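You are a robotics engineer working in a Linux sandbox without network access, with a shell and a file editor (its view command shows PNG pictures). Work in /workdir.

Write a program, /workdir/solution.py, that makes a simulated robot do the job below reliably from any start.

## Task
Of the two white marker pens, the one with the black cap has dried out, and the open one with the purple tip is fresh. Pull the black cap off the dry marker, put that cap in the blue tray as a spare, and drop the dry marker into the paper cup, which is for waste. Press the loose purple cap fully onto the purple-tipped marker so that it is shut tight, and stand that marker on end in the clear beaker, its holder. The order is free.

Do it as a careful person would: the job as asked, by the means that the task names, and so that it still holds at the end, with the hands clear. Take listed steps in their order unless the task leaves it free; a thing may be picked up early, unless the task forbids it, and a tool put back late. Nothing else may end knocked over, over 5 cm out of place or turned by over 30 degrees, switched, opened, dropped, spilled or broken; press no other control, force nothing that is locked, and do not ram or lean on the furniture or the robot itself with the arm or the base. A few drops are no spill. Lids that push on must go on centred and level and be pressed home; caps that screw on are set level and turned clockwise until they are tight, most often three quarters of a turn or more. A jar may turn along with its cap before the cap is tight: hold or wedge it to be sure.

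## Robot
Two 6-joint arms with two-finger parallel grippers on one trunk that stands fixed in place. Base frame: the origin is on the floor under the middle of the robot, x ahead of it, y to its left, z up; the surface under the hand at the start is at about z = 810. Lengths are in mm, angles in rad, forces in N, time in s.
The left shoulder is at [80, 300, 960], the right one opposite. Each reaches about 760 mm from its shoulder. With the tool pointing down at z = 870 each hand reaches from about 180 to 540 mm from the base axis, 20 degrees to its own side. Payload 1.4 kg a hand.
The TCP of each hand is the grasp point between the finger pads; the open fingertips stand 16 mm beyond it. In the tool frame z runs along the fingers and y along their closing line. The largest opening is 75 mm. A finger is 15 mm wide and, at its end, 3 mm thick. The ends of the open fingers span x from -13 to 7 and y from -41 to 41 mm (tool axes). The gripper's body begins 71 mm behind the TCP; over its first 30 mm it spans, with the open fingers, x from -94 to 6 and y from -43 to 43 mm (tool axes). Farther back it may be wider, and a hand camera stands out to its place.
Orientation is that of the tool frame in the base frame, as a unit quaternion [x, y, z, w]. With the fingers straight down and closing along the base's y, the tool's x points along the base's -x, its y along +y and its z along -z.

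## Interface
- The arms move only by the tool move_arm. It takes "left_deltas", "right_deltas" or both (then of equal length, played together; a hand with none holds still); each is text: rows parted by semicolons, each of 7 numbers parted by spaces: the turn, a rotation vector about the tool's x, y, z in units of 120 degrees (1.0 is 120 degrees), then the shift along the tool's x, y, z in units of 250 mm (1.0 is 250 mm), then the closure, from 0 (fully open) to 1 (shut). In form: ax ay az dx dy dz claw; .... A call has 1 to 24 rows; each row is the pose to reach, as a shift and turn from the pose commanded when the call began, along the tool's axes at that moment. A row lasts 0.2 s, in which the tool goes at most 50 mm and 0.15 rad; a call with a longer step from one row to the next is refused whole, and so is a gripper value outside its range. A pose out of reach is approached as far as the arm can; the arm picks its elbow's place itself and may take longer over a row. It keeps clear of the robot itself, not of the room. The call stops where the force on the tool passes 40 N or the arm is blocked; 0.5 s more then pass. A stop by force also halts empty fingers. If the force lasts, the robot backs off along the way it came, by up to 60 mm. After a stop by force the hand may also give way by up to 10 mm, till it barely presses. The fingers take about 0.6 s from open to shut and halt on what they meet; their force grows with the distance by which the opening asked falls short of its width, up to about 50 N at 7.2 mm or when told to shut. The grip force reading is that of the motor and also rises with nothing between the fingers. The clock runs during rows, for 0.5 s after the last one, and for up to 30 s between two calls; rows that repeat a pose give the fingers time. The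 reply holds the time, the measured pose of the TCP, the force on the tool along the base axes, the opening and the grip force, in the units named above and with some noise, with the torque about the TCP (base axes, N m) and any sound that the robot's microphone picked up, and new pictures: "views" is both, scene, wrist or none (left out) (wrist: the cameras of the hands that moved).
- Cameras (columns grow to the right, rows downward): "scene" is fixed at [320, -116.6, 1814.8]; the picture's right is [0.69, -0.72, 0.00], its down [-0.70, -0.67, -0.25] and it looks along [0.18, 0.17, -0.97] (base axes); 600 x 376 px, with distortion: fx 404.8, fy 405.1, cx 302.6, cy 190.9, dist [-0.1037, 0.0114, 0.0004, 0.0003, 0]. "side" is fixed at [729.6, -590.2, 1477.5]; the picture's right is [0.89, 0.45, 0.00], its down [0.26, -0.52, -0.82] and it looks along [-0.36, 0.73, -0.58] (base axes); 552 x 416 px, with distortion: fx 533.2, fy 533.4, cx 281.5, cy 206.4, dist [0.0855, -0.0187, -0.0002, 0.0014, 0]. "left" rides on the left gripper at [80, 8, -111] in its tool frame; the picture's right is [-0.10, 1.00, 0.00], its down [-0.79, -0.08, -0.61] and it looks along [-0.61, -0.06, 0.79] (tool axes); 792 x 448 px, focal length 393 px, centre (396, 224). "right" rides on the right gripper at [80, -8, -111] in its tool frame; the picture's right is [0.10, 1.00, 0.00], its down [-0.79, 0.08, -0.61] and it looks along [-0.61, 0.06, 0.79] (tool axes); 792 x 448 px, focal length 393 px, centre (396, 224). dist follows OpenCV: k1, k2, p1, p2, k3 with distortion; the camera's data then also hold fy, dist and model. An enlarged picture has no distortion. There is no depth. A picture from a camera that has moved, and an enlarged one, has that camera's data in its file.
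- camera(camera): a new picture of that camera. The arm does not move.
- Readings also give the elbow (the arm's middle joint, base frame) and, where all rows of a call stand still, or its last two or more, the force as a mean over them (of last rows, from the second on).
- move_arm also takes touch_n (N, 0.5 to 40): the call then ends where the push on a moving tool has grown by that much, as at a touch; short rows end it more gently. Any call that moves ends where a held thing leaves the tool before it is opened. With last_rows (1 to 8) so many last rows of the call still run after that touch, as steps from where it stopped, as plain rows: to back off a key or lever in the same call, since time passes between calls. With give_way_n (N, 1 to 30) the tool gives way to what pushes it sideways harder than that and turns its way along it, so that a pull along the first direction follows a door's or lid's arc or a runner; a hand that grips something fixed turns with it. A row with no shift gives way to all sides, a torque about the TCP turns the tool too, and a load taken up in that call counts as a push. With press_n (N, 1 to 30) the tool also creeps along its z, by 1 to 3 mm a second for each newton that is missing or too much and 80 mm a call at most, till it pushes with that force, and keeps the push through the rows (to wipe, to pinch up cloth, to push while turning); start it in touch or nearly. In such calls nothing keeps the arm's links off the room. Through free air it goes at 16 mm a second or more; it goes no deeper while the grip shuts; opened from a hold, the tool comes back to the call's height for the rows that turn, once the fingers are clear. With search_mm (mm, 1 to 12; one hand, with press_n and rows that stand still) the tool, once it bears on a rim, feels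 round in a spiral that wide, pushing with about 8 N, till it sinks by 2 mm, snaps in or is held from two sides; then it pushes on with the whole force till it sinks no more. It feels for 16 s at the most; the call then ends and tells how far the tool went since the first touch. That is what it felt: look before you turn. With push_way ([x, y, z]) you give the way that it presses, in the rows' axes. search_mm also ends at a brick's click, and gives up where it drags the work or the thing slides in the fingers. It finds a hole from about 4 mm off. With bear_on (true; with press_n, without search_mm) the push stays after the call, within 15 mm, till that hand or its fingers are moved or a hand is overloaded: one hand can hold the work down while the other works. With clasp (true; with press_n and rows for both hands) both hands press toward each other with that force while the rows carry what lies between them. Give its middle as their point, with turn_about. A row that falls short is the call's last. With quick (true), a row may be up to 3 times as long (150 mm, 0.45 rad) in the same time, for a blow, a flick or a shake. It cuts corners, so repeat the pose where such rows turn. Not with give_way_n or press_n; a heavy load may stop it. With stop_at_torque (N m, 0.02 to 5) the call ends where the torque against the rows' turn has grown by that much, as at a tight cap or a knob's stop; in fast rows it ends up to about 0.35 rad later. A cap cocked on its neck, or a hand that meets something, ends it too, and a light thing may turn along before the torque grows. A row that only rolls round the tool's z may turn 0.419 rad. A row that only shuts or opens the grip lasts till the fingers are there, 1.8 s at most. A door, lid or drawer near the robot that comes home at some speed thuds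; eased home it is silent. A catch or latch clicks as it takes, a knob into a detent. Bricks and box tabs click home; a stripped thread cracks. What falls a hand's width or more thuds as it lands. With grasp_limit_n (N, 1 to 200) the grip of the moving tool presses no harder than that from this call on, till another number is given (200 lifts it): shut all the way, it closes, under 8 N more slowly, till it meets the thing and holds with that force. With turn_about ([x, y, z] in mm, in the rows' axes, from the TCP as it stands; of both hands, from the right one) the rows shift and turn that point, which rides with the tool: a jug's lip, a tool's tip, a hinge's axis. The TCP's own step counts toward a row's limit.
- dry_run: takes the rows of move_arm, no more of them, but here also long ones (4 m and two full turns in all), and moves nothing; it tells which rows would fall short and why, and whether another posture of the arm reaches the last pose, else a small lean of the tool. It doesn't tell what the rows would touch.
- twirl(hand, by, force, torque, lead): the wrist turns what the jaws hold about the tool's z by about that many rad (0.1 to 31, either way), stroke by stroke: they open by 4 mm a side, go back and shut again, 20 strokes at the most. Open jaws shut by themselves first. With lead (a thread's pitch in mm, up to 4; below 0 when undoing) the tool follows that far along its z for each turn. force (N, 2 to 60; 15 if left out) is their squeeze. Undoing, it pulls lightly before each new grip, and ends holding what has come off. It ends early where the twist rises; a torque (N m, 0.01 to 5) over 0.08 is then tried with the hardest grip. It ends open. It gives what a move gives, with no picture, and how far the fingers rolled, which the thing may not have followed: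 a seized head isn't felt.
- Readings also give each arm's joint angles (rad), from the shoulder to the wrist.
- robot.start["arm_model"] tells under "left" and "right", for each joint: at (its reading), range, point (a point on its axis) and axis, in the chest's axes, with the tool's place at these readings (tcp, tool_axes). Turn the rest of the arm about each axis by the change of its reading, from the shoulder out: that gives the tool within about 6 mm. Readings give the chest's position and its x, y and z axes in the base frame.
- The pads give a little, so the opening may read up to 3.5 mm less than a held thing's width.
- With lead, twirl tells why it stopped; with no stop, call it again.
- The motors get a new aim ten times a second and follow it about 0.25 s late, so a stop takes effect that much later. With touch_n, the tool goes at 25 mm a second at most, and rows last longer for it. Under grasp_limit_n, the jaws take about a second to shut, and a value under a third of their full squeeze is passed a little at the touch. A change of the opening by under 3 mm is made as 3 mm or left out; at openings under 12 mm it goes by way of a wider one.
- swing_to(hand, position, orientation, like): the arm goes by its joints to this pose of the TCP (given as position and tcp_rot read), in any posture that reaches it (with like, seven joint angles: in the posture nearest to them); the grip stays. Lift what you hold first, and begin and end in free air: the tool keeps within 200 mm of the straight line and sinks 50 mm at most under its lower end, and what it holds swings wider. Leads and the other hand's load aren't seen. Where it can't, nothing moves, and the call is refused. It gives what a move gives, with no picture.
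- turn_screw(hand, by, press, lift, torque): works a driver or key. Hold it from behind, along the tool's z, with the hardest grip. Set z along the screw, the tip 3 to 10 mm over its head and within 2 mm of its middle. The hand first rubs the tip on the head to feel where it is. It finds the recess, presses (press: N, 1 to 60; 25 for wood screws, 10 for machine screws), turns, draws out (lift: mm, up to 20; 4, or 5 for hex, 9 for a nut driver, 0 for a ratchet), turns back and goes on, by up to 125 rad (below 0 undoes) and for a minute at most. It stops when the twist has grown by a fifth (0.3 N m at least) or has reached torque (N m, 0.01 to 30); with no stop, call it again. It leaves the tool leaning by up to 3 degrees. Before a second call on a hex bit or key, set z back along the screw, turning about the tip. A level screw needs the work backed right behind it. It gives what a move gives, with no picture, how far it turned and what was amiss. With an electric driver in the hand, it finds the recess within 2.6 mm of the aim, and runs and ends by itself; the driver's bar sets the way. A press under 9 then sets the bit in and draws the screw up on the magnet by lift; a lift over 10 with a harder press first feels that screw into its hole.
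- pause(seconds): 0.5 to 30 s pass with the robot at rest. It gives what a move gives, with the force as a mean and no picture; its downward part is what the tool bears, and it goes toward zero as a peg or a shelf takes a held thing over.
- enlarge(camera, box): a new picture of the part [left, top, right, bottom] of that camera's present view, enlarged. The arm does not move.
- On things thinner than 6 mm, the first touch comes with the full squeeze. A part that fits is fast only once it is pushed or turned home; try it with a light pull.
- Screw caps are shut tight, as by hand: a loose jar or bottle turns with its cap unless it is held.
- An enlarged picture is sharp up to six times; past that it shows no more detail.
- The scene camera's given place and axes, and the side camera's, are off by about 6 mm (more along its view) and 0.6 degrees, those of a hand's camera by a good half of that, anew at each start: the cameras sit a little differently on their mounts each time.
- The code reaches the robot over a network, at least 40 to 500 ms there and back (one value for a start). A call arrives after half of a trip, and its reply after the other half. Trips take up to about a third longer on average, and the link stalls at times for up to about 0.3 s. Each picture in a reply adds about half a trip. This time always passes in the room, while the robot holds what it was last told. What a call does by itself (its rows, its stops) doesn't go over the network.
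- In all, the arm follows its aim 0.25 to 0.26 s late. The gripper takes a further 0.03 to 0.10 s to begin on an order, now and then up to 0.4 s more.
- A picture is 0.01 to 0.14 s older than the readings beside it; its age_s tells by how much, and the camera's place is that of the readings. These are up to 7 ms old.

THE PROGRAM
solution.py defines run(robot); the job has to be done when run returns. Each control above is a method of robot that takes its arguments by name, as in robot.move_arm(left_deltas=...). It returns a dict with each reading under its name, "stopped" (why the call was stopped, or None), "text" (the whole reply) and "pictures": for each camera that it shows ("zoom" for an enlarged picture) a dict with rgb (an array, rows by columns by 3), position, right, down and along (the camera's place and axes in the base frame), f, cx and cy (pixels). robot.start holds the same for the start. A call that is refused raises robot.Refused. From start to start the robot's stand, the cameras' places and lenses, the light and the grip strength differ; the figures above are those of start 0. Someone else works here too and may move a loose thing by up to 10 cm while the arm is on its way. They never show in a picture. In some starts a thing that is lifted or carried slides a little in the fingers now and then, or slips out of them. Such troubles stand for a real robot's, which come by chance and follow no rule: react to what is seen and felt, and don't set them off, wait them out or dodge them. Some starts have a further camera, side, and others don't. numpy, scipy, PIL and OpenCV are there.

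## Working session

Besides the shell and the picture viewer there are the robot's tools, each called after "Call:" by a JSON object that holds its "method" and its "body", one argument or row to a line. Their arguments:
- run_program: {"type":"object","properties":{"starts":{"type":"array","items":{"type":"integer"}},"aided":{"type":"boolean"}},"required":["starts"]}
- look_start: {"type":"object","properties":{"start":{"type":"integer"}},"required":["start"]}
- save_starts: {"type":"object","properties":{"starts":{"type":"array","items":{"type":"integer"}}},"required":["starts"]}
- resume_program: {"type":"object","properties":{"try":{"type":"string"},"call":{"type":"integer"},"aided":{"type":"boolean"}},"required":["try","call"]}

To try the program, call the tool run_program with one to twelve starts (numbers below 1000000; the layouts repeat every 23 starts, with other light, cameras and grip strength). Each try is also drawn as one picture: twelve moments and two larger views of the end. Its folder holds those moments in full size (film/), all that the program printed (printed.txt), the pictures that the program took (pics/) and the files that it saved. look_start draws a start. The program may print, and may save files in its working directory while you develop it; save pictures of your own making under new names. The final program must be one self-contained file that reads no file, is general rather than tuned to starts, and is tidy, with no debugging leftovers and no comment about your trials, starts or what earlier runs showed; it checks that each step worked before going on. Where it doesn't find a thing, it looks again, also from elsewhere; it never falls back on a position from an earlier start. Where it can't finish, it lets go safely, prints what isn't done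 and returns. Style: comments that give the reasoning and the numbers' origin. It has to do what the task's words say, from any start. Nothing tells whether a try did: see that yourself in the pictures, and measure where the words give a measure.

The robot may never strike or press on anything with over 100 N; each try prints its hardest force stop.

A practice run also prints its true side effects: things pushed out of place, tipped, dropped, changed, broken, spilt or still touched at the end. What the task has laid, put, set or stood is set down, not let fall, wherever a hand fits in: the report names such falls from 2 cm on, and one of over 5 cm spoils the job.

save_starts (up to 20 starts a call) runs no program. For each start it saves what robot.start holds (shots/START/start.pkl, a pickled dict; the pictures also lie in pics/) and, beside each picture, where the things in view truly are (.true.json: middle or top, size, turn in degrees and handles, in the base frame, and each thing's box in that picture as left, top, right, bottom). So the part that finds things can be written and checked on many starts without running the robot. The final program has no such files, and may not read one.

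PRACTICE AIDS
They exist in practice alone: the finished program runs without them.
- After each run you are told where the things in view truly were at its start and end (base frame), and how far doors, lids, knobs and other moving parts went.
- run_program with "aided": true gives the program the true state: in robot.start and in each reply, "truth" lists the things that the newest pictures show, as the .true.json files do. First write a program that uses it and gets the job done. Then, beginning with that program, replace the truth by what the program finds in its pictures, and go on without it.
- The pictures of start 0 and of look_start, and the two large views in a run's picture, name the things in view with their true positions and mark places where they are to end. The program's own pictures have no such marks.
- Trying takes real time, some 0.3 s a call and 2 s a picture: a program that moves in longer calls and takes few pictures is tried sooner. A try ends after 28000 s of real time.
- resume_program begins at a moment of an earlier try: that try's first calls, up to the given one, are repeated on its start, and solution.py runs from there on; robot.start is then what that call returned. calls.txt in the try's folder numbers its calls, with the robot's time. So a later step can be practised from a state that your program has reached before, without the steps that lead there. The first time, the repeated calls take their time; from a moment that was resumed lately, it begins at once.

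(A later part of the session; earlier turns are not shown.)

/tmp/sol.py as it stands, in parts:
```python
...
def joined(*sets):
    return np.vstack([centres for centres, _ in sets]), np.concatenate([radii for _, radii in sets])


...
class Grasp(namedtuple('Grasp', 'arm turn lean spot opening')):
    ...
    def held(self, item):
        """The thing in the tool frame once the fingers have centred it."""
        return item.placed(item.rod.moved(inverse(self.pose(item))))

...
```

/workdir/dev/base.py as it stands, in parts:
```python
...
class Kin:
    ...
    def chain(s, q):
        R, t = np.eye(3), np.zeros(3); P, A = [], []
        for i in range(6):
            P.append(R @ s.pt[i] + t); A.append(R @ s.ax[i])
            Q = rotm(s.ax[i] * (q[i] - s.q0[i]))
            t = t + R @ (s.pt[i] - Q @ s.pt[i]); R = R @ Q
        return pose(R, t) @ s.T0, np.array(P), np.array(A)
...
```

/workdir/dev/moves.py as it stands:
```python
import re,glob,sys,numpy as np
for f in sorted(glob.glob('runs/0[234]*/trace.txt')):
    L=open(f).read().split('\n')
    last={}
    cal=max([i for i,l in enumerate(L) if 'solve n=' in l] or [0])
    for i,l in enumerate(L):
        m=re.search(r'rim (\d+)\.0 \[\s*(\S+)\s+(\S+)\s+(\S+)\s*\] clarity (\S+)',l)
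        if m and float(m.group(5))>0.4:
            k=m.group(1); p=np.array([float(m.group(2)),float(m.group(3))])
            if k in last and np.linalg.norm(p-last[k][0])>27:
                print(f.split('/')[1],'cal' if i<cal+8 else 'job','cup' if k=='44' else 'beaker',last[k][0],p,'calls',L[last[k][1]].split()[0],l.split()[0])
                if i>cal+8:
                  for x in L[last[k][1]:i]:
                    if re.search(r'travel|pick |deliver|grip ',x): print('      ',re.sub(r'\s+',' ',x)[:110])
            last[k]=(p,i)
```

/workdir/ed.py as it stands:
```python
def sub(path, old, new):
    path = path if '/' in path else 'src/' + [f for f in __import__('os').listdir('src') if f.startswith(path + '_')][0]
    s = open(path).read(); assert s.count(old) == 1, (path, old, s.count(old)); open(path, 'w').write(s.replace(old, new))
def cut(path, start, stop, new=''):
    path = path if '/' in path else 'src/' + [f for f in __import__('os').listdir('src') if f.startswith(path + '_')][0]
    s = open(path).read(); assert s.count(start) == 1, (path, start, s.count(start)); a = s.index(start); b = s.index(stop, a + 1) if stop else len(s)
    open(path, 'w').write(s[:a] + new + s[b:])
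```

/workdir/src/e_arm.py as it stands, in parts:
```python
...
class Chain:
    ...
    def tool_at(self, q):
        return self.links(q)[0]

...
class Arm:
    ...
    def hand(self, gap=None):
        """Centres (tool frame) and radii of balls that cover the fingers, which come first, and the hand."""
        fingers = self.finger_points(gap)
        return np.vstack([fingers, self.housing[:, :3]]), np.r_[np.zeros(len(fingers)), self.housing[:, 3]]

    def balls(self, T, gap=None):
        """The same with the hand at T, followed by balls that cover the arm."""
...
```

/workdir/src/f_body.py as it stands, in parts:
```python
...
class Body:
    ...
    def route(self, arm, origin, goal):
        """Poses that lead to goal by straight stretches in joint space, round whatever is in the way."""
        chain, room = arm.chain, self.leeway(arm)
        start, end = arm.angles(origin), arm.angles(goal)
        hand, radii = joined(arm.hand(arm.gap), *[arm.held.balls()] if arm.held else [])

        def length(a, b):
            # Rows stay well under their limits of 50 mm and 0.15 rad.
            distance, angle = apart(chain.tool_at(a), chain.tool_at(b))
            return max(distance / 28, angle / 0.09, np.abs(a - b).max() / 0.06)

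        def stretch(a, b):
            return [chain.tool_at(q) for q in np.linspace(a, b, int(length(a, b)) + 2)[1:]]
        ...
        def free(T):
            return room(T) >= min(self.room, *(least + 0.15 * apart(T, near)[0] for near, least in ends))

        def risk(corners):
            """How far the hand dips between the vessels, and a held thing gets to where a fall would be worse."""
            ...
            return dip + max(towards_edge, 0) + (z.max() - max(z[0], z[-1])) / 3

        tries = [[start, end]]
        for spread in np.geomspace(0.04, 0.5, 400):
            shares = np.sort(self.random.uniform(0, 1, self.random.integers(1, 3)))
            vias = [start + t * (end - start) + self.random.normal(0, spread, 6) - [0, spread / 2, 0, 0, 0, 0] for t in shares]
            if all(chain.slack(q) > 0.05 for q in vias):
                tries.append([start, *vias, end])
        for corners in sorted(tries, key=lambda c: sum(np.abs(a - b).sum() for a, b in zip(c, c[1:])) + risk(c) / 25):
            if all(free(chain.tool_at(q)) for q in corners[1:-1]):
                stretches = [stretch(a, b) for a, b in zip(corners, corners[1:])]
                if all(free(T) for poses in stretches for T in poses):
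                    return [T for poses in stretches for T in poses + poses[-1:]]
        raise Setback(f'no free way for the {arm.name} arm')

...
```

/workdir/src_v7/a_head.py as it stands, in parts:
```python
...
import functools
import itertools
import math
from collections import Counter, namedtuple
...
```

```bash
cd /workdir && python - <<'E'
from ed import *
sub('f', "joined(arm.hand(arm.gap), *[arm.held.balls()] if arm.held else [])", "joined(arm.hand(), arm.held.balls()) if arm.held else arm.hand()")
cut('f', '        for corners in sorted(tries, key=', '                stretches = [', '''        # The cheapest free way is taken; 25 mm of risk count like 1 rad, and are only worked out for ways that come up.
        queue = sorted((np.abs(np.diff(corners, axis=0)).sum(), k, False) for k, corners in enumerate(tries))
        while queue:
            cost, k, weighed = heapq.heappop(queue)
            corners = tries[k]
            if not weighed:
                heapq.heappush(queue, (cost + risk(corners) / 25, k, True))
            elif all(free(chain.tool_at(q)) for q in corners[1:-1]):
''')
sub('a', 'import itertools\n', 'import heapq\nimport itertools\n')
E
sed -n '/tries = \[\[/,/def travel/p' src/f_body.py; sh mk.sh; cat src/h_couple.py
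```

```text
        tries = [[start, end]]
        for spread in np.geomspace(0.04, 0.5, 400):
            shares = np.sort(self.random.uniform(0, 1, self.random.integers(1, 3)))
            vias = [start + t * (end - start) + self.random.normal(0, spread, 6) - [0, spread / 2, 0, 0, 0, 0] for t in shares]
            if all(chain.slack(q) > 0.05 for q in vias):
                tries.append([start, *vias, end])
        # The cheapest free way is taken; 25 mm of risk count like 1 rad, and are only worked out for ways that come up.
        queue = sorted((np.abs(np.diff(corners, axis=0)).sum(), k, False) for k, corners in enumerate(tries))
        while queue:
            cost, k, weighed = heapq.heappop(queue)
            corners = tries[k]
            if not weighed:
                heapq.heappush(queue, (cost + risk(corners) / 25, k, True))
            elif all(free(chain.tool_at(q)) for q in corners[1:-1]):
                stretches = [stretch(a, b) for a, b in zip(corners, corners[1:])]
                if all(free(T) for poses in stretches for T in poses):
                    return [T for poses in stretches for T in poses + poses[-1:]]
        raise Setback(f'no free way for the {arm.name} arm')

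    def travel(self, arm, goal, tolerance=3.0):
# ---------------------------------------------------------------- a marker in one hand, its cap in the other

FORCE = 30.0                      # push fits take up to about 25 N; a call stops at 40 N
FLEX = 0.7                        # mm per N by which the two arms together give way without their readings showing it


def plan_meeting(body, pen_arm, pen, cap_arm, cap, middle, sense):
    """Poses, by arm, that hold marker and cap on one line, to push (sense 1) or to pull (-1); None if there are none.

    Wanted are room in the joints even under load, room for the hands to spring back, a free sight
    from above, and a camera on the cap's hand that sees the joint from a second direction.
    """
    above = body.overhead['position']
    lying = [thing.balls()[0] for thing in body.world.things.values() if isinstance(thing, Item)]
    found = []

    def options(arm, held, line, outward, watch):
        e1, e2, _ = frame(line.axis, UP).T
        for roll in np.arange(18) * np.pi / 9 + body.random.uniform(0, np.pi / 9):
            T = hand_for(held.rod, line, math.cos(roll) * e1 + math.sin(roll) * e2)
            q = arm.chain.joints(T)
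            if arm.chain.slack(q) < 0.15:
                continue
            strained = arm.strained(q, line.point, -sense * FORCE * outward)
            away = arm.chain.joints(shifted(T, 55 * outward))
            slack = min(map(arm.chain.slack, (q, strained, away)))
            if slack > 0.08:
                balls = arm.balls(T, 2 * RADIUS)
                swept = [body.solid(arm, arm.chain.tool_at(k), held) for k in [q, away] + [strained] * (sense < 0)]
                room = body.world.clearance(joined(*swept))
                if room > 22:
                    yield T, balls, min(slack, 0.3) / 0.3, min(room, 45) / 45, hidden_by(watch, above, balls, 10).mean()

    for _ in range(150):
        point = middle + body.random.uniform([-15, -80, 60], [80, 80, 190])
        axis = rot(body.random.uniform([-0.35, 0, -0.7], [0.35, 0, 0.7])) @ [0, -pen_arm.side, 0]
        line = Rod(point, axis)
        watch = line.at(np.array([-45, -30, -15, 0, 8]))
        if not in_picture(body.overhead, watch, 25).all():
            continue
        # Another marker in the background would add false edges.
        backdrop = any(hidden_by(centres, above, (watch, np.full(len(watch), 20.0)), 0).any() for centres in lying)
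        pens = list(options(pen_arm, pen, line, -axis, watch))
        for one, other in itertools.product(pens, options(cap_arm, cap, line, axis, watch) if pens else []):
            # Low and far from the desk's front edge is best, in case something slips out.
            score = min(one[2], other[2]) + min(one[3], other[3]) - abs(axis[2]) / 2 + (point[0] - point[2]) / 200
            if sense > 0:
                sights = [np.cross(axis, eye - point) for eye in (above, cap_arm.eye(other[0])['position'])]
                score += 2 * min(math.sin(angle_between(*sights)), 0.9) - 4 * (one[4] + other[4]) - backdrop
            found.append((score, one[:2], other[:2]))
    for _, (pen_pose, pen_balls), (cap_pose, cap_balls) in sorted(found, key=lambda f: -f[0])[:400]:
        if separation(pen_balls, cap_balls) > 20:
            return {pen_arm: pen_pose, cap_arm: cap_pose}
    return None


class Coupling:
    """Two hands that hold a marker and its cap on one line."""

    def __init__(self, body, pen_arm, cap_arm):
        self.body, self.pen, self.cap = body, pen_arm, cap_arm
        self.errors = {}                          # by camera: where it shows the cap, less where that is thought to be
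        self.mark_rest()

    def mark_rest(self):
        """Note the poses, and the commands' lead over them, while the hands bear no load."""
        self.line, self.rest, self.closing = self.cap.carried().rod, self.cap.pose.copy(), self.pen.pose[:3, 1].copy()
        self.lead = {arm: arm.angles(arm.command) - arm.angles(arm.pose) for arm in (self.pen, self.cap)}

    def misfit(self):
        """The gap from shoulder to mouth, and how far the neck's end is off the cap's axis."""
        pen, cap = self.pen.carried().rod, self.cap.carried().rod
        aside = pen.at(NECK) - cap.point
        return (cap.point - pen.point) @ cap.axis, aside - (aside @ cap.axis) * cap.axis

    def gap(self):
        return self.misfit()[0]

    def measure(self):
        """Find from two cameras how the marker lies relative to the cap.

        Each camera sees both from the same wrong place, so its own error drops out of the difference.
        """
        pen, cap = self.pen.carried().rod, self.cap.carried().rod
        colour, gap = self.cap.held.colour, self.gap()
        barrel, neck, nib = marker_shape(colour, False)
        front = [barrel._replace(start=-40, free=()), neck] + [nib] * bool(gap > NIB + 3)
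        # If the cap was taken lying down, the marker only enters the hand camera's picture when it is near.
        in_sight = gap < NIB + 15 or in_picture(self.cap.eye(), pen.at(-8))
        prior = pen.at(NECK) - cap.point
        rows, shifts, normals, turns, leans = [], [], [], [], []
        for camera in (self.cap.name, 'scene') if in_sight else ('scene',):
            known, own = camera in self.errors, camera == self.cap.name
            error = self.errors.get(camera, np.zeros(3))
            centres, radii = self.pen.balls(self.pen.pose) if own else self.body.blockers()
            view = self.body.close_up(camera, (pen.at(-35) + cap.at(CAP)) / 2 + error, gap + (110 if known else 135))
            doubt = Doubt(10 if known else 24, None, 4 if own else 1, 0.02, 0.11)
            # The pads hold the cap square to the closing line, which is the turn that the hand's camera would see.
            in_hand = Doubt(4 if known else 14, None, 3, 0.03, 0)
            seen_cap = fit_rod(view, cap_shape(colour), cap.shifted(error), in_hand if own else doubt, (centres + error, radii))
            error = seen_cap.rod.point - cap.point
            seen_pen = fit_rod(view, front, pen.shifted(error), doubt._replace(yaw=0.11 if known else 0.22), (centres + error, radii))
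            if min(seen_cap.quality, seen_pen.quality) < 0.35:
                self.errors = {}
                raise Setback(f'the {camera} camera does not show marker and cap clearly')
            self.errors[camera] = error
            sight = unit(seen_cap.rod.point - view.eye)
            normal = unit(np.cross(sight, cap.axis))
            for direction in (normal, 0.5 * np.cross(normal, sight)):       # ends are seen less exactly than sides
                rows.append(direction)
                shifts.append(direction @ (seen_pen.rod.at(NECK) - seen_cap.rod.point - prior))
            normals.append(normal)
            turns.append(normal @ (seen_pen.rod.axis - seen_cap.rod.axis - pen.axis + cap.axis))
            leans.append(normal @ (seen_cap.rod.axis - cap.axis))
        offset = prior + np.linalg.lstsq(rows, shifts, rcond=None)[0]
        turn, lean = np.linalg.lstsq(normals, np.transpose([turns, leans]), rcond=0.2)[0].T
        in_hand = self.errors[self.cap.name] if in_sight else np.zeros(3)
        self.errors = {camera: error - in_hand for camera, error in self.errors.items()}
        cap, axis = Rod(cap.point + in_hand, unit(cap.axis + lean)), unit(pen.axis + lean + turn)
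        self.cap.believe(cap)
        self.pen.believe(Rod(cap.point + offset - NECK * axis, axis))

    def pen_pose(self, gap, aside=0.0, tilt=0.0):
        """The pose of the marker's hand that leaves a gap, the neck's end off to one side and the axis tilted."""
        axis = unit(self.line.axis + tilt)
        return hand_for(self.pen.held.rod, Rod(self.line.at(NECK - gap) + aside - NECK * axis, axis), self.closing)

    def drive(self, gap, push, aside=0.0, tilt=0.0, sideways=0.0):
        """Aim at such a pose while the marker presses on the cap with push along the line, plus sideways.

        The joints are springs. Aiming them past their places by torque over stiffness makes equal
        and opposite forces without bending the hands out of line. Returns the gap as read.
        """
        force = push * self.line.axis + sideways
        self.body.glide({arm: arm.chain.tool_at(arm.strained(arm.angles(T), self.line.point, sign * force) + self.lead[arm])
                         for arm, T, sign in ((self.pen, self.pen_pose(gap, aside, tilt), 1), (self.cap, self.rest, -1))},
                        step=12.0, rest=1)
        self.body.check_grips()
        return self.gap()

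    def approach(self, gap, aside, tilt, tolerance=0.9):
        """Move the marker to such a pose while it touches nothing."""
        self.mark_rest()
        self.body.reach({self.pen: self.pen_pose(gap, aside, tilt)}, step=8.0, tolerance=tolerance)
        self.body.check_grips()

    def line_up(self, gap, aside, tilt):
        """Approach and measure in turn; tells whether the pose was reached, at least roughly."""
        for _ in range(3):
            self.approach(gap, aside, tilt)
            self.measure()
            miss = np.linalg.norm(self.misfit()[1] - aside)
            if miss < 2.0 or gap < NIB and miss > RADIUS - 2:         # the latter: the tip is beside the cap
                break
        return miss < 4.5

    def slide_in(self, leading, aside, tilt):
        """Dip the neck's leading edge into the mouth, slide it to the wall, straighten up and push lightly."""
        self.approach(NECK + 2, aside, tilt)
        self.mark_rest()
        self.drive(NECK - 0.5, 0, aside, tilt)
        self.drive(NECK - 1.5, 2, aside, tilt)
        for slide in (1.5, 3.0):
            gap = self.drive(NECK - 3, 2.5, 0.0, tilt, slide * leading)
        for share in (0.6, 0.3, 0.0):
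            gap = self.drive(max(gap - 1, 7), 3, 0.0, share * tilt, 3 * share * leading)
        return self.drive(max(gap - 1, 0), 4) < 5

    def enter(self, turn):
        """Try to get the neck into the cap, from one side; tells whether it went in.

        The fit is far closer than the arms can aim. So the neck comes in tilted by 8 degrees, which lets
        its leading edge dip into the mouth; slid sideways, that edge meets the wall where the two are centred.
        """
        e1, e2, _ = frame(self.line.axis, UP).T
        leading = math.cos(turn) * e1 + math.sin(turn) * e2
        aside, tilt = -1.8 * leading, -0.14 * leading
        tip_centred = (NECK - NIB) * tilt         # the felt tip has to pass the mouth first
        if self.line_up(NIB + 8, tip_centred, tilt):
            self.approach(NIB - 2, tip_centred, tilt, tolerance=3)
            if self.line_up(NECK + 5, aside, tilt) and self.slide_in(leading, aside, tilt):
                return True
        self.withdraw(NIB + 8)
        self.measure()
        return False

    def withdraw(self, gap):
        """Draw the tip out of the cap in short steps, along the line."""
        for between_gap in np.linspace(max(self.gap(), NECK), gap, 3):
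            self.drive(between_gap, 0)

    def part(self):
        """Get the two clear of each other, however far the neck is in; tells whether they are."""
        if self.gap() < NECK - 4:
            return self.pull()
        self.withdraw(max(self.gap(), NIB + 25))
        return True

    def press(self, most=FORCE + 4):
        """Press ever harder, till one step past the snap of the cap going home; returns the force reached."""
        self.body.heard, gap, reached = '', min(self.gap(), 3), 0
        with contextlib.suppress(Halted):         # friction adds to the force reading, which may then end the call
            for push in (8, 13, 18, 22, 25, 28, 31, 34):
                snapped = 'snap' in self.body.heard
                if push <= most:
                    gap, reached = self.drive(gap - 0.5 * FLEX * (push - reached), push), push
                if snapped:
                    break
            self.drive(gap + 0.5 * FLEX * reached, reached / 2)
        self.drive(0, 0)
        return reached

    def holds(self):
        """Whether the two stay together under 3 N of pull: less than the weakest fit takes, but a loose cap slides off."""
        before = self.gap()
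        for _ in range(2):
            gap = self.drive(self.gap(), -3)
        together = gap - before < 3 * FLEX + 7
        self.drive(before if together else gap, 0)
        return together

    def pull(self):
        """Pull ever harder until the two part, since the hands then spring back by as much as they were loaded."""
        start = gap = self.gap()
        with contextlib.suppress(Halted):
            for pull in np.arange(3, FORCE + 5, 2.0):
                gap = self.drive(min(gap, start + FLEX * pull), -pull)
                if gap - start > FLEX * pull + NECK:
                    break
        if self.gap() - start < FLEX * pull + NECK:
            self.drive(start + FLEX * pull / 2, -pull / 2)
            self.drive(start, 0)
            return False
        if self.gap() < NIB + 25:
            self.withdraw(NIB + 25)
        return True
```

Call:
{"method": "run_program", "body": {
  "starts": [134,135,136,137,138,139,140,141,142,143]
}}

```text
start 134: the program ran to its end; ended at 508 s after 280 calls; force stops 0; side effects: none; picture: runs/042_start134/film.png
truly, at the start (base frame, mm): marker middle [420.0, 161.0, 819.0], turned 0.0 degrees; paper cup middle [570.0, 110.0, 866.0], turned 0.0 degrees; marker middle [450.0, -89.0, 819.0], turned 0.0 degrees; beaker middle [510.0, -170.0, 875.0], turned 0.0 degrees; experiment module middle [540.0, -390.0, 860.0], turned 0.0 degrees; first desk right drawer middle [492.0, -230.0, 691.0], slid to 0.0 (shut 0.0, open 320.0); marker cap middle [420.0, 108.0, 819.0], turned 0.0 degrees; parts tray middle [500.0, 430.0, 845.0], turned 90.0 degrees; marker cap middle [410.0, 70.0, 831.0], turned 0.0 degrees; first desk left drawer middle [492.0, 370.0, 691.0], slid to 0.0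 (shut 0.0, open 320.0); first power console direct voltage knob middle [701.0, -280.0, 930.0], turned to 0.0 degrees (shut 0.0, open 240.0); first power console direct current switch middle [705.0, -180.0, 910.0], turned to -7.0 degrees (shut -7.0, open 7.0); first power console voltage knob middle [701.0, 330.0, 925.0], turned to -0.0 degrees (shut 0.0, open 228.0)
truly, at the end (base frame, mm): marker middle [578.0, 123.0, 872.0], turned -6.0 degrees; paper cup middle [569.0, 109.0, 866.0], turned -1.0 degrees; marker middle [519.0, -167.0, 873.0], turned 40.0 degrees; beaker middle [510.0, -170.0, 875.0], turned 0.0 degrees; parts tray middle [500.0, 430.0, 845.0], turned 90.0 degrees; marker cap middle [504.0, 429.0, 823.0], turned 180.0 degrees; experiment module middle [540.0, -390.0, 860.0], turned 0.0 degrees; fuse holder middle [409.0, -347.0, 680.0], turned -90.0 degrees; first desk left drawer middle [492.0, 370.0, 691.0], slid to 0.0 (shut 0.0, open 320.0)
truly, parts that move: first desk right drawer slides from 0 (shut) to 320 (open) mm: 0 at the start, 0 to 0 on the way, 0 at the end; first desk left drawer slides from 0 (shut) to 320 (open) mm: 0 at the start, 0 to 0 on the way, 0 at the end; first power console direct voltage knob turns from 0 (shut) to 240 (open) degrees: 0 at the start, 0 to 0 on the way, 0 at the end; first power console direct current switch turns from -7 (shut) to 7 (open) degrees: -7 at the start, -7 to -7 on the way, -7 at the end; first power console voltage knob turns from 0 (shut) to 228 (open) degrees: -0 at the start, -0 to -0 on the way, -0 at the end; first reverse contactor plunger slides from 0 (shut) to 5 (open) mm: -0 at the start, -0 to -0 on the way, -0 at the end; first contactor module forward button slides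 from 0 (shut) to 3 (open) mm: -0 at the start, -0 to -0 on the way, -0 at the end; first resistance box tens knob turns from 0 (shut) to 270 (open) degrees: 0 at the start, 0 to 0 on the way, 0 at the end
[280] The purple marker is in the beaker.
[280] The black cap is in the tray.
[280] The black marker is in the cup.

start 135: the program ran to its end; ended at 523 s after 276 calls; force stops 0; side effects: none; picture: runs/042_start135/film.png
truly, at the start (base frame, mm): marker middle [420.0, 161.0, 819.0], turned 0.0 degrees; paper cup middle [570.0, 110.0, 866.0], turned 0.0 degrees; marker middle [450.0, -89.0, 819.0], turned 0.0 degrees; beaker middle [510.0, -170.0, 875.0], turned 0.0 degrees; experiment module middle [540.0, -390.0, 860.0], turned 0.0 degrees; first desk right drawer middle [492.0, -230.0, 691.0], slid to 0.0 (shut 0.0, open 320.0); marker cap middle [420.0, 108.0, 819.0], turned 0.0 degrees; parts tray middle [500.0, 430.0, 845.0], turned 90.0 degrees; marker cap middle [410.0, 70.0, 831.0], turned 0.0 degrees; first desk left drawer middle [492.0, 370.0, 691.0], slid to 0.0 (shut 0.0, open 320.0); first power console direct voltage knob middle [701.0, -280.0, 930.0], turned to 0.0 degrees (shut 0.0, open 240.0); first power console direct current switch middle [705.0, -180.0, 910.0], turned to -7.0 degrees (shut -7.0, open 7.0); first power console voltage knob middle [701.0, 330.0, 925.0], turned to -0.0 degrees (shut 0.0, open 228.0)
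truly, at the end (base frame, mm): marker middle [586.0, 119.0, 872.0], turned -71.0 degrees; paper cup middle [570.0, 110.0, 866.0], turned 0.0 degrees; marker middle [513.0, -170.0, 873.0], turned -26.0 degrees; beaker middle [510.0, -170.0, 875.0], turned 0.0 degrees; parts tray middle [500.0, 430.0, 845.0], turned 90.0 degrees; marker cap middle [503.0, 431.0, 823.0], turned 180.0 degrees; experiment module middle [540.0, -390.0, 860.0], turned 0.0 degrees; fuse holder middle [409.0, -347.0, 680.0], turned -90.0 degrees; first desk left drawer middle [492.0, 370.0, 691.0], slid to 0.0 (shut 0.0, open 320.0)
truly, parts that move: first desk right drawer slides from 0 (shut) to 320 (open) mm: 0 at the start, 0 to 0 on the way, 0 at the end; first desk left drawer slides from 0 (shut) to 320 (open) mm: 0 at the start, 0 to 0 on the way, 0 at the end; first power console direct voltage knob turns from 0 (shut) to 240 (open) degrees: 0 at the start, 0 to 0 on the way, 0 at the end; first power console direct current switch turns from -7 (shut) to 7 (open) degrees: -7 at the start, -7 to -7 on the way, -7 at the end; first power console voltage knob turns from 0 (shut) to 228 (open) degrees: -0 at the start, -0 to -0 on the way, -0 at the end; first power console start button slides from 0 (shut) to 3 (open) mm: -0 at the start, -0 to -0 on the way, -0 at the end; first reverse contactor plunger slides from 0 (shut) to 5 (open) mm: -0 at the start, -0 to -0 on the way, -0 at the end; first contactor module stop button slides from 0 (shut) to 3 (open) mm: -0 at the start, -0 to -0 on the way, -0 at the end
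[276] The purple marker is in the beaker.
[276] The black cap is in the tray.
[276] The black marker is in the cup.

start 136: the program ran to its end; ended at 468 s after 270 calls; force stops 0; side effects: none; picture: runs/042_start136/film.png
truly, at the start (base frame, mm): marker middle [420.0, 161.0, 819.0], turned 0.0 degrees; paper cup middle [570.0, 110.0, 866.0], turned 0.0 degrees; marker middle [450.0, -89.0, 819.0], turned 0.0 degrees; beaker middle [510.0, -170.0, 875.0], turned 0.0 degrees; experiment module middle [540.0, -390.0, 860.0], turned 0.0 degrees; first desk right drawer middle [492.0, -230.0, 691.0], slid to 0.0 (shut 0.0, open 320.0); marker cap middle [420.0, 108.0, 819.0], turned 0.0 degrees; parts tray middle [500.0, 430.0, 845.0], turned 90.0 degrees; marker cap middle [410.0, 70.0, 831.0], turned 0.0 degrees; first desk left drawer middle [492.0, 370.0, 691.0], slid to 0.0 (shut 0.0, open 320.0); first power console direct voltage knob middle [701.0, -280.0, 930.0], turned to 0.0 degrees (shut 0.0, open 240.0); first power console direct current switch middle [705.0, -180.0, 910.0], turned to -7.0 degrees (shut -7.0, open 7.0); first power console voltage knob middle [701.0, 330.0, 925.0], turned to -0.0 degrees (shut 0.0, open 228.0)
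truly, at the end (base frame, mm): marker middle [579.0, 120.0, 871.0], turned -41.0 degrees; paper cup middle [569.0, 109.0, 866.0], turned 0.0 degrees; marker middle [512.0, -168.0, 873.0], turned -104.0 degrees; beaker middle [510.0, -170.0, 875.0], turned 0.0 degrees; parts tray middle [500.0, 430.0, 845.0], turned 90.0 degrees; marker cap middle [503.0, 438.0, 823.0], turned 179.0 degrees; experiment module middle [540.0, -390.0, 860.0], turned 0.0 degrees; first desk left drawer middle [492.0, 370.0, 691.0], slid to 0.0 (shut 0.0, open 320.0)
truly, parts that move: first desk right drawer slides from 0 (shut) to 320 (open) mm: 0 at the start, 0 to 0 on the way, 0 at the end; first desk left drawer slides from 0 (shut) to 320 (open) mm: 0 at the start, 0 to 0 on the way, 0 at the end; first power console direct voltage knob turns from 0 (shut) to 240 (open) degrees: 0 at the start, 0 to 0 on the way, 0 at the end; first power console direct current switch turns from -7 (shut) to 7 (open) degrees: -7 at the start, -7 to -7 on the way, -7 at the end; first power console voltage knob turns from 0 (shut) to 228 (open) degrees: -0 at the start, -0 to -0 on the way, -0 at the end; first power console start button slides from 0 (shut) to 3 (open) mm: -0 at the start, -0 to -0 on the way, -0 at the end; first reverse contactor plunger slides from 0 (shut) to 5 (open) mm: -0 at the start, -0 to -0 on the way, -0 at the end; first power console stop button slides from 0 (shut) to 3 (open) mm: -0 at the start, -0 to -0 on the way, -0 at the end
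[270] The purple marker is in the beaker.
[270] The black cap is in the tray.
[270] The black marker is in the cup.

start 137: the program ran to its end; ended at 487 s after 265 calls; force stops 0; side effects: none; picture: runs/042_start137/film.png
truly, at the start (base frame, mm): marker middle [370.0, 161.0, 819.0], turned 0.0 degrees; paper cup middle [520.0, 110.0, 866.0], turned 0.0 degrees; marker middle [400.0, -89.0, 819.0], turned 0.0 degrees; beaker middle [460.0, -170.0, 875.0], turned 0.0 degrees; parts tray middle [450.0, 430.0, 845.0], turned 90.0 degrees; marker cap middle [370.0, 108.0, 819.0], turned 0.0 degrees; experiment module middle [490.0, -390.0, 860.0], turned 0.0 degrees; first desk left drawer middle [442.0, 370.0, 691.0], slid to 0.0 (shut 0.0, open 320.0); marker cap middle [360.0, 70.0, 831.0], turned 0.0 degrees; first desk right drawer middle [442.0, -230.0, 691.0], slid to 0.0 (shut 0.0, open 320.0); first power console voltage knob middle [651.0, 330.0, 925.0], turned to -0.0 degrees (shut 0.0, open 228.0); first power console start button middle [655.0, 522.0, 890.0], slid to -0.0 (shut 0.0, open 3.0); first power console direct voltage knob middle [651.0, -280.0, 930.0], turned to 0.0 degrees (shut 0.0, open 240.0); first power console direct current switch middle [655.0, -180.0, 910.0], turned to -7.0 degrees (shut -7.0, open 7.0); first power console stop button middle [655.0, 580.0, 890.0], slid to -0.0 (shut 0.0, open 3.0); first power console emergency stop button middle [630.0, 645.0, 890.0], slid to 0.0 (shut 0.0, open 8.0)
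truly, at the end (base frame, mm): marker middle [524.0, 126.0, 872.0], turned -36.0 degrees; paper cup middle [520.0, 109.0, 866.0], turned 0.0 degrees; marker middle [457.0, -168.0, 873.0], turned -53.0 degrees; beaker middle [460.0, -170.0, 875.0], turned 0.0 degrees; parts tray middle [450.0, 430.0, 845.0], turned 90.0 degrees; marker cap middle [452.0, 428.0, 823.0], turned 180.0 degrees; experiment module middle [490.0, -390.0, 860.0], turned 0.0 degrees; first desk left drawer middle [442.0, 370.0, 691.0], slid to 0.0 (shut 0.0, open 320.0); marker cap middle [457.0, -168.0, 926.0], turned -66.0 degrees
truly, parts that move: first desk left drawer slides from 0 (shut) to 320 (open) mm: 0 at the start, 0 to 0 on the way, 0 at the end; first desk right drawer slides from 0 (shut) to 320 (open) mm: 0 at the start, 0 to 0 on the way, 0 at the end; first power console voltage knob turns from 0 (shut) to 228 (open) degrees: -0 at the start, -0 to -0 on the way, -0 at the end; first power console start button slides from 0 (shut) to 3 (open) mm: -0 at the start, -0 to -0 on the way, -0 at the end; first power console direct voltage knob turns from 0 (shut) to 240 (open) degrees: 0 at the start, 0 to 0 on the way, 0 at the end; first power console direct current switch turns from -7 (shut) to 7 (open) degrees: -7 at the start, -7 to -7 on the way, -7 at the end; first power console stop button slides from 0 (shut) to 3 (open) mm: -0 at the start, -0 to -0 on the way, -0 at the end; first power console emergency stop button slides from 0 (shut) to 8 (open) mm: 0 at the start, 0 to 0 on the way, 0 at the end
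[265] The purple marker is in the beaker.
[265] The black cap is in the tray.
[265] The black marker is in the cup.

start 138: the program ran to its end; ended at 479 s after 287 calls; force stops 0; side effects: none; picture: runs/042_start138/film.png
truly, at the start (base frame, mm): marker middle [470.0, 161.0, 819.0], turned 0.0 degrees; paper cup middle [620.0, 110.0, 866.0], turned 0.0 degrees; marker middle [500.0, -89.0, 819.0], turned 0.0 degrees; beaker middle [560.0, -170.0, 875.0], turned 0.0 degrees; parts tray middle [550.0, 430.0, 845.0], turned 90.0 degrees; marker cap middle [470.0, 108.0, 819.0], turned 0.0 degrees; experiment module middle [590.0, -390.0, 860.0], turned 0.0 degrees; marker cap middle [460.0, 70.0, 831.0], turned 0.0 degrees; first desk right drawer middle [542.0, -230.0, 691.0], slid to 0.0 (shut 0.0, open 320.0); first desk left drawer middle [542.0, 370.0, 691.0], slid to 0.0 (shut 0.0, open 320.0); first power console voltage knob middle [751.0, 330.0, 925.0], turned to -0.0 degrees (shut 0.0, open 228.0); first power console direct voltage knob middle [751.0, -280.0, 930.0], turned to 0.0 degrees (shut 0.0, open 240.0); first power console direct current switch middle [755.0, -180.0, 910.0], turned to -7.0 degrees (shut -7.0, open 7.0); first power console start button middle [755.0, 522.0, 890.0], slid to -0.0 (shut 0.0, open 3.0)
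truly, at the end (base frame, mm): marker middle [628.0, 124.0, 872.0], turned -22.0 degrees; paper cup middle [620.0, 109.0, 866.0], turned 0.0 degrees; marker middle [560.0, -174.0, 873.0], turned -8.0 degrees; beaker middle [560.0, -170.0, 875.0], turned 0.0 degrees; parts tray middle [550.0, 430.0, 845.0], turned 90.0 degrees; marker cap middle [558.0, 436.0, 823.0], turned 90.0 degrees; fuse holder middle [459.0, -347.0, 680.0], turned -90.0 degrees; experiment module middle [590.0, -390.0, 860.0], turned 0.0 degrees
truly, parts that move: first desk right drawer slides from 0 (shut) to 320 (open) mm: 0 at the start, 0 to 0 on the way, 0 at the end; first desk left drawer slides from 0 (shut) to 320 (open) mm: 0 at the start, 0 to 0 on the way, 0 at the end; first power console voltage knob turns from 0 (shut) to 228 (open) degrees: -0 at the start, -0 to -0 on the way, -0 at the end; first power console direct voltage knob turns from 0 (shut) to 240 (open) degrees: 0 at the start, 0 to 0 on the way, 0 at the end; first power console direct current switch turns from -7 (shut) to 7 (open) degrees: -7 at the start, -7 to -7 on the way, -7 at the end; first power console start button slides from 0 (shut) to 3 (open) mm: -0 at the start, -0 to -0 on the way, -0 at the end; first reverse contactor plunger slides from 0 (shut) to 5 (open) mm: -0 at the start, -0 to -0 on the way, -0 at the end; first contactor module stop button slides from 0 (shut) to 3 (open) mm: -0 at the start, -0 to -0 on the way, -0 at the end
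[287] The purple marker is in the beaker.
[287] The black cap is in the tray.
[287] The black marker is in the cup.

start 139: the program ran to its end; ended at 499 s after 285 calls; force stops 0; side effects: none; picture: runs/042_start139/film.png
truly, at the start (base frame, mm): marker middle [420.0, 111.0, 819.0], turned 0.0 degrees; paper cup middle [570.0, 60.0, 866.0], turned 0.0 degrees; marker middle [450.0, -139.0, 819.0], turned 0.0 degrees; beaker middle [510.0, -220.0, 875.0], turned 0.0 degrees; parts tray middle [500.0, 380.0, 845.0], turned 90.0 degrees; terminal strip middle [411.0, -280.0, 671.0], turned -86.0 degrees; first desk right drawer middle [492.0, -280.0, 691.0], slid to 0.0 (shut 0.0, open 320.0); first desk left drawer middle [492.0, 320.0, 691.0], slid to 0.0 (shut 0.0, open 320.0); experiment module middle [540.0, -440.0, 860.0], turned 0.0 degrees; marker cap middle [420.0, 58.0, 819.0], turned 0.0 degrees; marker cap middle [410.0, 20.0, 831.0], turned 0.0 degrees; first power console voltage knob middle [701.0, 280.0, 925.0], turned to -0.0 degrees (shut 0.0, open 228.0); first power console direct voltage knob middle [701.0, -330.0, 930.0], turned to 0.0 degrees (shut 0.0, open 240.0); first power console direct current switch middle [705.0, -230.0, 910.0], turned to -7.0 degrees (shut -7.0, open 7.0); first power console start button middle [705.0, 472.0, 890.0], slid to -0.0 (shut 0.0, open 3.0)
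truly, at the end (base frame, mm): marker middle [581.0, 72.0, 872.0], turned -27.0 degrees; paper cup middle [570.0, 59.0, 866.0], turned 0.0 degrees; marker middle [511.0, -220.0, 873.0], turned -90.0 degrees; beaker middle [510.0, -220.0, 875.0], turned 0.0 degrees; marker cap middle [476.0, 384.0, 823.0], turned -90.0 degrees; parts tray middle [500.0, 381.0, 845.0], turned 90.0 degrees; fuse holder middle [409.0, -397.0, 680.0], turned -90.0 degrees; experiment module middle [540.0, -440.0, 860.0], turned 0.0 degrees
truly, parts that move: first desk right drawer slides from 0 (shut) to 320 (open) mm: 0 at the start, 0 to 0 on the way, 0 at the end; first desk left drawer slides from 0 (shut) to 320 (open) mm: 0 at the start, 0 to 0 on the way, 0 at the end; first power console voltage knob turns from 0 (shut) to 228 (open) degrees: -0 at the start, -0 to -0 on the way, -0 at the end; first power console direct voltage knob turns from 0 (shut) to 240 (open) degrees: 0 at the start, 0 to 0 on the way, 0 at the end; first power console direct current switch turns from -7 (shut) to 7 (open) degrees: -7 at the start, -7 to -7 on the way, -7 at the end; first power console start button slides from 0 (shut) to 3 (open) mm: -0 at the start, -0 to -0 on the way, -0 at the end; first reverse contactor plunger slides from 0 (shut) to 5 (open) mm: -0 at the start, -0 to -0 on the way, -0 at the end; first milliammeter input switch turns from -7 (shut) to 7 (open) degrees: -7 at the start, -7 to -7 on the way, -7 at the end
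[285] The purple marker is in the beaker.
[285] The black cap is in the tray.
[285] The black marker is in the cup.

start 140: the program ran to its end; ended at 589 s after 264 calls; force stops 0; side effects: none; picture: runs/042_start140/film.png
truly, at the start (base frame, mm): marker middle [420.0, 161.0, 819.0], turned 0.0 degrees; paper cup middle [570.0, 110.0, 866.0], turned 0.0 degrees; marker middle [450.0, -89.0, 819.0], turned 0.0 degrees; beaker middle [510.0, -170.0, 875.0], turned 0.0 degrees; experiment module middle [540.0, -390.0, 860.0], turned 0.0 degrees; first desk right drawer middle [492.0, -230.0, 691.0], slid to 0.0 (shut 0.0, open 320.0); marker cap middle [420.0, 108.0, 819.0], turned 0.0 degrees; parts tray middle [500.0, 430.0, 845.0], turned 90.0 degrees; marker cap middle [410.0, 70.0, 831.0], turned 0.0 degrees; first desk left drawer middle [492.0, 370.0, 691.0], slid to 0.0 (shut 0.0, open 320.0); first power console direct voltage knob middle [701.0, -280.0, 930.0], turned to 0.0 degrees (shut 0.0, open 240.0); first power console direct current switch middle [705.0, -180.0, 910.0], turned to -7.0 degrees (shut -7.0, open 7.0); first power console voltage knob middle [701.0, 330.0, 925.0], turned to -0.0 degrees (shut 0.0, open 228.0)
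truly, at the end (base frame, mm): marker middle [580.0, 121.0, 872.0], turned -22.0 degrees; paper cup middle [569.0, 109.0, 866.0], turned 0.0 degrees; marker middle [508.0, -160.0, 873.0], turned 39.0 degrees; beaker middle [510.0, -170.0, 875.0], turned 0.0 degrees; parts tray middle [500.0, 430.0, 845.0], turned 90.0 degrees; marker cap middle [496.0, 435.0, 823.0], turned 90.0 degrees; experiment module middle [540.0, -390.0, 860.0], turned 0.0 degrees; first desk left drawer middle [492.0, 370.0, 691.0], slid to 0.0 (shut 0.0, open 320.0)
truly, parts that move: first desk right drawer slides from 0 (shut) to 320 (open) mm: 0 at the start, 0 to 0 on the way, 0 at the end; first desk left drawer slides from 0 (shut) to 320 (open) mm: 0 at the start, 0 to 0 on the way, 0 at the end; first power console direct voltage knob turns from 0 (shut) to 240 (open) degrees: 0 at the start, 0 to 0 on the way, 0 at the end; first power console direct current switch turns from -7 (shut) to 7 (open) degrees: -7 at the start, -7 to -7 on the way, -7 at the end; first power console voltage knob turns from 0 (shut) to 228 (open) degrees: -0 at the start, -0 to -0 on the way, -0 at the end; first voltmeter input switch turns from -7 (shut) to 7 (open) degrees: -7 at the start, -7 to -7 on the way, -7 at the end; first reverse contactor plunger slides from 0 (shut) to 5 (open) mm: -0 at the start, -0 to -0 on the way, -0 at the end; first contactor module stop button slides from 0 (shut) to 3 (open) mm: -0 at the start, -0 to -0 on the way, -0 at the end
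[264] The purple marker is in the beaker.
[264] The black cap is in the tray.
[264] The black marker is in the cup.

start 141: the program ran to its end; ended at 601 s after 297 calls; force stops 0; side effects: none; picture: runs/042_start141/film.png
truly, at the start (base frame, mm): marker middle [470.0, 161.0, 819.0], turned 0.0 degrees; paper cup middle [620.0, 110.0, 866.0], turned 0.0 degrees; marker middle [500.0, -89.0, 819.0], turned 0.0 degrees; beaker middle [560.0, -170.0, 875.0], turned 0.0 degrees; parts tray middle [550.0, 430.0, 845.0], turned 90.0 degrees; experiment module middle [590.0, -390.0, 860.0], turned 0.0 degrees; marker cap middle [470.0, 108.0, 819.0], turned 0.0 degrees; marker cap middle [460.0, 70.0, 831.0], turned 0.0 degrees; first desk right drawer middle [542.0, -230.0, 691.0], slid to 0.0 (shut 0.0, open 320.0); first desk left drawer middle [542.0, 370.0, 691.0], slid to 0.0 (shut 0.0, open 320.0); first power console direct voltage knob middle [751.0, -280.0, 930.0], turned to 0.0 degrees (shut 0.0, open 240.0); first power console voltage knob middle [751.0, 330.0, 925.0], turned to -0.0 degrees (shut 0.0, open 228.0); first power console direct current switch middle [755.0, -180.0, 910.0], turned to -7.0 degrees (shut -7.0, open 7.0); first power console start button middle [755.0, 522.0, 890.0], slid to -0.0 (shut 0.0, open 3.0)
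truly, at the end (base frame, mm): marker middle [622.0, 115.0, 869.0], turned -40.0 degrees; paper cup middle [619.0, 109.0, 866.0], turned 0.0 degrees; marker middle [564.0, -161.0, 873.0], turned -4.0 degrees; beaker middle [560.0, -170.0, 875.0], turned 0.0 degrees; parts tray middle [550.0, 430.0, 845.0], turned 90.0 degrees; marker cap middle [550.0, 431.0, 823.0], turned 89.0 degrees; fuse holder middle [459.0, -347.0, 680.0], turned -90.0 degrees; experiment module middle [590.0, -390.0, 860.0], turned 0.0 degrees
truly, parts that move: first desk right drawer slides from 0 (shut) to 320 (open) mm: 0 at the start, 0 to 0 on the way, 0 at the end; first desk left drawer slides from 0 (shut) to 320 (open) mm: 0 at the start, 0 to 0 on the way, 0 at the end; first power console direct voltage knob turns from 0 (shut) to 240 (open) degrees: 0 at the start, 0 to 0 on the way, 0 at the end; first power console voltage knob turns from 0 (shut) to 228 (open) degrees: -0 at the start, -0 to -0 on the way, -0 at the end; first power console direct current switch turns from -7 (shut) to 7 (open) degrees: -7 at the start, -7 to -7 on the way, -7 at the end; first power console start button slides from 0 (shut) to 3 (open) mm: -0 at the start, -0 to -0 on the way, -0 at the end; first reverse contactor plunger slides from 0 (shut) to 5 (open) mm: -0 at the start, -0 to -0 on the way, -0 at the end; first contactor module stop button slides from 0 (shut) to 3 (open) mm: -0 at the start, -0 to -0 on the way, -0 at the end
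[297] The purple marker is in the beaker.
[297] The black cap is in the tray.
[297] The black marker is in the cup.

start 142: the program ran to its end; ended at 576 s after 269 calls; force stops 0; side effects: none; picture: runs/042_start142/film.png
truly, at the start (base frame, mm): marker middle [420.0, 111.0, 819.0], turned 0.0 degrees; paper cup middle [570.0, 60.0, 866.0], turned 0.0 degrees; marker middle [450.0, -139.0, 819.0], turned 0.0 degrees; beaker middle [510.0, -220.0, 875.0], turned 0.0 degrees; parts tray middle [500.0, 380.0, 845.0], turned 90.0 degrees; first desk right drawer middle [492.0, -280.0, 691.0], slid to 0.0 (shut 0.0, open 320.0); first desk left drawer middle [492.0, 320.0, 691.0], slid to 0.0 (shut 0.0, open 320.0); marker cap middle [420.0, 58.0, 819.0], turned 0.0 degrees; experiment module middle [540.0, -440.0, 860.0], turned 0.0 degrees; marker cap middle [410.0, 20.0, 831.0], turned 0.0 degrees; first power console voltage knob middle [701.0, 280.0, 925.0], turned to -0.0 degrees (shut 0.0, open 228.0); first power console direct voltage knob middle [701.0, -330.0, 930.0], turned to 0.0 degrees (shut 0.0, open 240.0); first power console direct current switch middle [705.0, -230.0, 910.0], turned to -7.0 degrees (shut -7.0, open 7.0); first power console start button middle [705.0, 472.0, 890.0], slid to -0.0 (shut 0.0, open 3.0)
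truly, at the end (base frame, mm): marker middle [583.0, 70.0, 872.0], turned -33.0 degrees; paper cup middle [570.0, 60.0, 866.0], turned 0.0 degrees; marker middle [517.0, -221.0, 873.0], turned -25.0 degrees; beaker middle [510.0, -220.0, 875.0], turned 0.0 degrees; marker cap middle [494.0, 381.0, 823.0], turned 1.0 degrees; parts tray middle [500.0, 380.0, 845.0], turned 90.0 degrees; experiment module middle [540.0, -440.0, 860.0], turned 0.0 degrees; fuse holder middle [409.0, -397.0, 680.0], turned -90.0 degrees; marker cap middle [517.0, -221.0, 926.0], turned -82.0 degrees
truly, parts that move: first desk right drawer slides from 0 (shut) to 320 (open) mm: 0 at the start, 0 to 0 on the way, 0 at the end; first desk left drawer slides from 0 (shut) to 320 (open) mm: 0 at the start, 0 to 0 on the way, 0 at the end; first power console voltage knob turns from 0 (shut) to 228 (open) degrees: -0 at the start, -0 to -0 on the way, -0 at the end; first power console direct voltage knob turns from 0 (shut) to 240 (open) degrees: 0 at the start, 0 to 0 on the way, 0 at the end; first power console direct current switch turns from -7 (shut) to 7 (open) degrees: -7 at the start, -7 to -7 on the way, -7 at the end; first power console start button slides from 0 (shut) to 3 (open) mm: -0 at the start, -0 to -0 on the way, -0 at the end; first power console stop button slides from 0 (shut) to 3 (open) mm: -0 at the start, -0 to -0 on the way, -0 at the end; first resistance box hundreds knob turns from 0 (shut) to 270 (open) degrees: 270 at the start, 270 to 270 on the way, 270 at the end
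[269] The purple marker is in the beaker.
[269] The black cap is in the tray.
[269] The black marker is in the cup.

start 143: the program ran to its end; ended at 461 s after 257 calls; force stops 0; side effects: none; picture: runs/042_start143/film.png
truly, at the start (base frame, mm): marker middle [420.0, 161.0, 819.0], turned 0.0 degrees; paper cup middle [570.0, 110.0, 866.0], turned 0.0 degrees; marker middle [450.0, -89.0, 819.0], turned 0.0 degrees; beaker middle [510.0, -170.0, 875.0], turned 0.0 degrees; experiment module middle [540.0, -390.0, 860.0], turned 0.0 degrees; first desk right drawer middle [492.0, -230.0, 691.0], slid to 0.0 (shut 0.0, open 320.0); marker cap middle [420.0, 108.0, 819.0], turned 0.0 degrees; parts tray middle [500.0, 430.0, 845.0], turned 90.0 degrees; marker cap middle [410.0, 70.0, 831.0], turned 0.0 degrees; first desk left drawer middle [492.0, 370.0, 691.0], slid to 0.0 (shut 0.0, open 320.0); first power console direct voltage knob middle [701.0, -280.0, 930.0], turned to 0.0 degrees (shut 0.0, open 240.0); first power console direct current switch middle [705.0, -180.0, 910.0], turned to -7.0 degrees (shut -7.0, open 7.0); first power console voltage knob middle [701.0, 330.0, 925.0], turned to -0.0 degrees (shut 0.0, open 228.0)
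truly, at the end (base frame, mm): marker middle [575.0, 127.0, 872.0], turned -13.0 degrees; paper cup middle [570.0, 109.0, 866.0], turned 0.0 degrees; marker middle [514.0, -173.0, 873.0], turned -66.0 degrees; beaker middle [510.0, -170.0, 875.0], turned 0.0 degrees; parts tray middle [500.0, 430.0, 845.0], turned 90.0 degrees; marker cap middle [497.0, 425.0, 823.0], turned -180.0 degrees; experiment module middle [540.0, -390.0, 860.0], turned 0.0 degrees; fuse holder middle [409.0, -347.0, 680.0], turned -90.0 degrees; first desk left drawer middle [492.0, 370.0, 691.0], slid to 0.0 (shut 0.0, open 320.0)
truly, parts that move: first desk right drawer slides from 0 (shut) to 320 (open) mm: 0 at the start, 0 to 0 on the way, 0 at the end; first desk left drawer slides from 0 (shut) to 320 (open) mm: 0 at the start, 0 to 0 on the way, 0 at the end; first power console direct voltage knob turns from 0 (shut) to 240 (open) degrees: 0 at the start, 0 to 0 on the way, 0 at the end; first power console direct current switch turns from -7 (shut) to 7 (open) degrees: -7 at the start, -7 to -7 on the way, -7 at the end; first power console voltage knob turns from 0 (shut) to 228 (open) degrees: -0 at the start, -0 to -0 on the way, -0 at the end; first voltmeter input switch turns from -7 (shut) to 7 (open) degrees: -7 at the start, -7 to -7 on the way, -7 at the end; first reverse contactor plunger slides from 0 (shut) to 5 (open) mm: -0 at the start, -0 to -0 on the way, -0 at the end; first power console start button slides from 0 (shut) to 3 (open) mm: -0 at the start, -0 to -0 on the way, -0 at the end
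[257] The purple marker is in the beaker.
[257] The black cap is in the tray.
[257] The black marker is in the cup.
```

```bash
cd /workdir && for d in runs/04[12]_*; do echo -n "$(basename $d): "; grep -E "\] pick " $d/trace.txt | sed 's/  */ /g; s/\[ /[/g' | awk '{printf "%s %s %s %s | ", $4,$5,$6,$7}'; echo -n " enters $(grep -c ' enter ' $d/trace.txt) snap $(grep -c snap $d/trace.txt) pop $(grep -c pop $d/trace.txt) other: "; grep -h TEXT $d/trace.txt | grep -v "snap\|pop" | cut -c1-90 | tr '\n' ' '; echo; done; python dev/moves.py | grep -E "^04[12].* job"; grep -h " low " runs/042_*/trace.txt | awk '{print $NF}' | wc -l
```

```text
041_start100: purple cap [408.5 71.4 | purple marker [448.6 -120.2 | black marker+ [418.7 131.5 |  enters 1 snap 1 pop 1 other: 
041_start127: purple cap [461.2 71.2 | purple marker [501.1 -118.2 | black marker+ [471. 130.9 |  enters 1 snap 1 pop 1 other: 
041_start128: purple cap [412.3 21. | purple marker [453.5 -168.4 | black marker+ [421.7 80.4 |  enters 1 snap 1 pop 1 other: 
041_start129: purple cap [361.3 119. | purple marker [400.3 -71.6 | black marker+ [371.5 178.3 |  enters 1 snap 1 pop 1 other: 
041_start130: purple cap [408.5 69.9 | purple marker [449.5 -120.8 | black marker+ [418.3 129.7 |  enters 1 snap 1 pop 1 other: 
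041_start131: purple cap [359. 70.8 | purple marker [398.6 -118.9 | black marker+ [369.1 130.5 |  enters 1 snap 1 pop 1 other: 
041_start132: purple cap [358.9 69.2 | purple marker [399.4 -121.2 | black marker+ [368.9 129.1 |  enters 1 snap 1 pop 1 other: 
041_start133: purple cap [407.9 69.3 | purple marker [447.9 -118.6 | black marker+ [417.5 128.3 |  enters 1 snap 1 pop 1 other: 
042_start134: purple cap [407. 71.3 | purple marker [448.1 -120. | black marker+ [416.9 131.2 |  enters 1 snap 1 pop 1 other: 
042_start135: purple cap [409.3 70.5 | purple marker [449.9 -120.3 | black marker+ [419.6 130.7 |  enters 1 snap 1 pop 1 other: 
042_start136: purple cap [409.5 70.8 | purple marker [450.9 -120.1 | black marker+ [419. 130.9 |  enters 1 snap 1 pop 1 other: 
042_start137: purple cap [358. 70.8 | purple marker [398.3 -120.5 | black marker+ [368.3 130.8 |  enters 1 snap 1 pop 1 other: 
042_start138: purple cap [459.9 71. | purple marker [499.5 -120.5 | black marker+ [470.3 131.1 |  enters 1 snap 1 pop 1 other: 
042_start139: purple cap [410. 20.2 | purple marker [450.9 -170.3 | black marker+ [419.9 80.3 |  enters 1 snap 1 pop 1 other: 
042_start140: purple cap [409.7 70.1 | purple marker [450.6 -121.4 | black marker+ [419.4 129.7 |  enters 1 snap 1 pop 1 other: 
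042_start141: purple cap [461.9 70. | purple marker [501.4 -120.6 | black marker+ [472.3 129.9 |  enters 2 snap 1 pop 1 other: 
042_start142: purple cap [408.6 22.4 | purple marker [448.4 -170.2 | black marker+ [418.5 82.2 |  enters 1 snap 1 pop 1 other: 
042_start143: purple cap [406.7 70.6 | purple marker [447. -119.8 | black marker+ [416.9 130.1 |  enters 1 snap 1 pop 1 other: 
652
```

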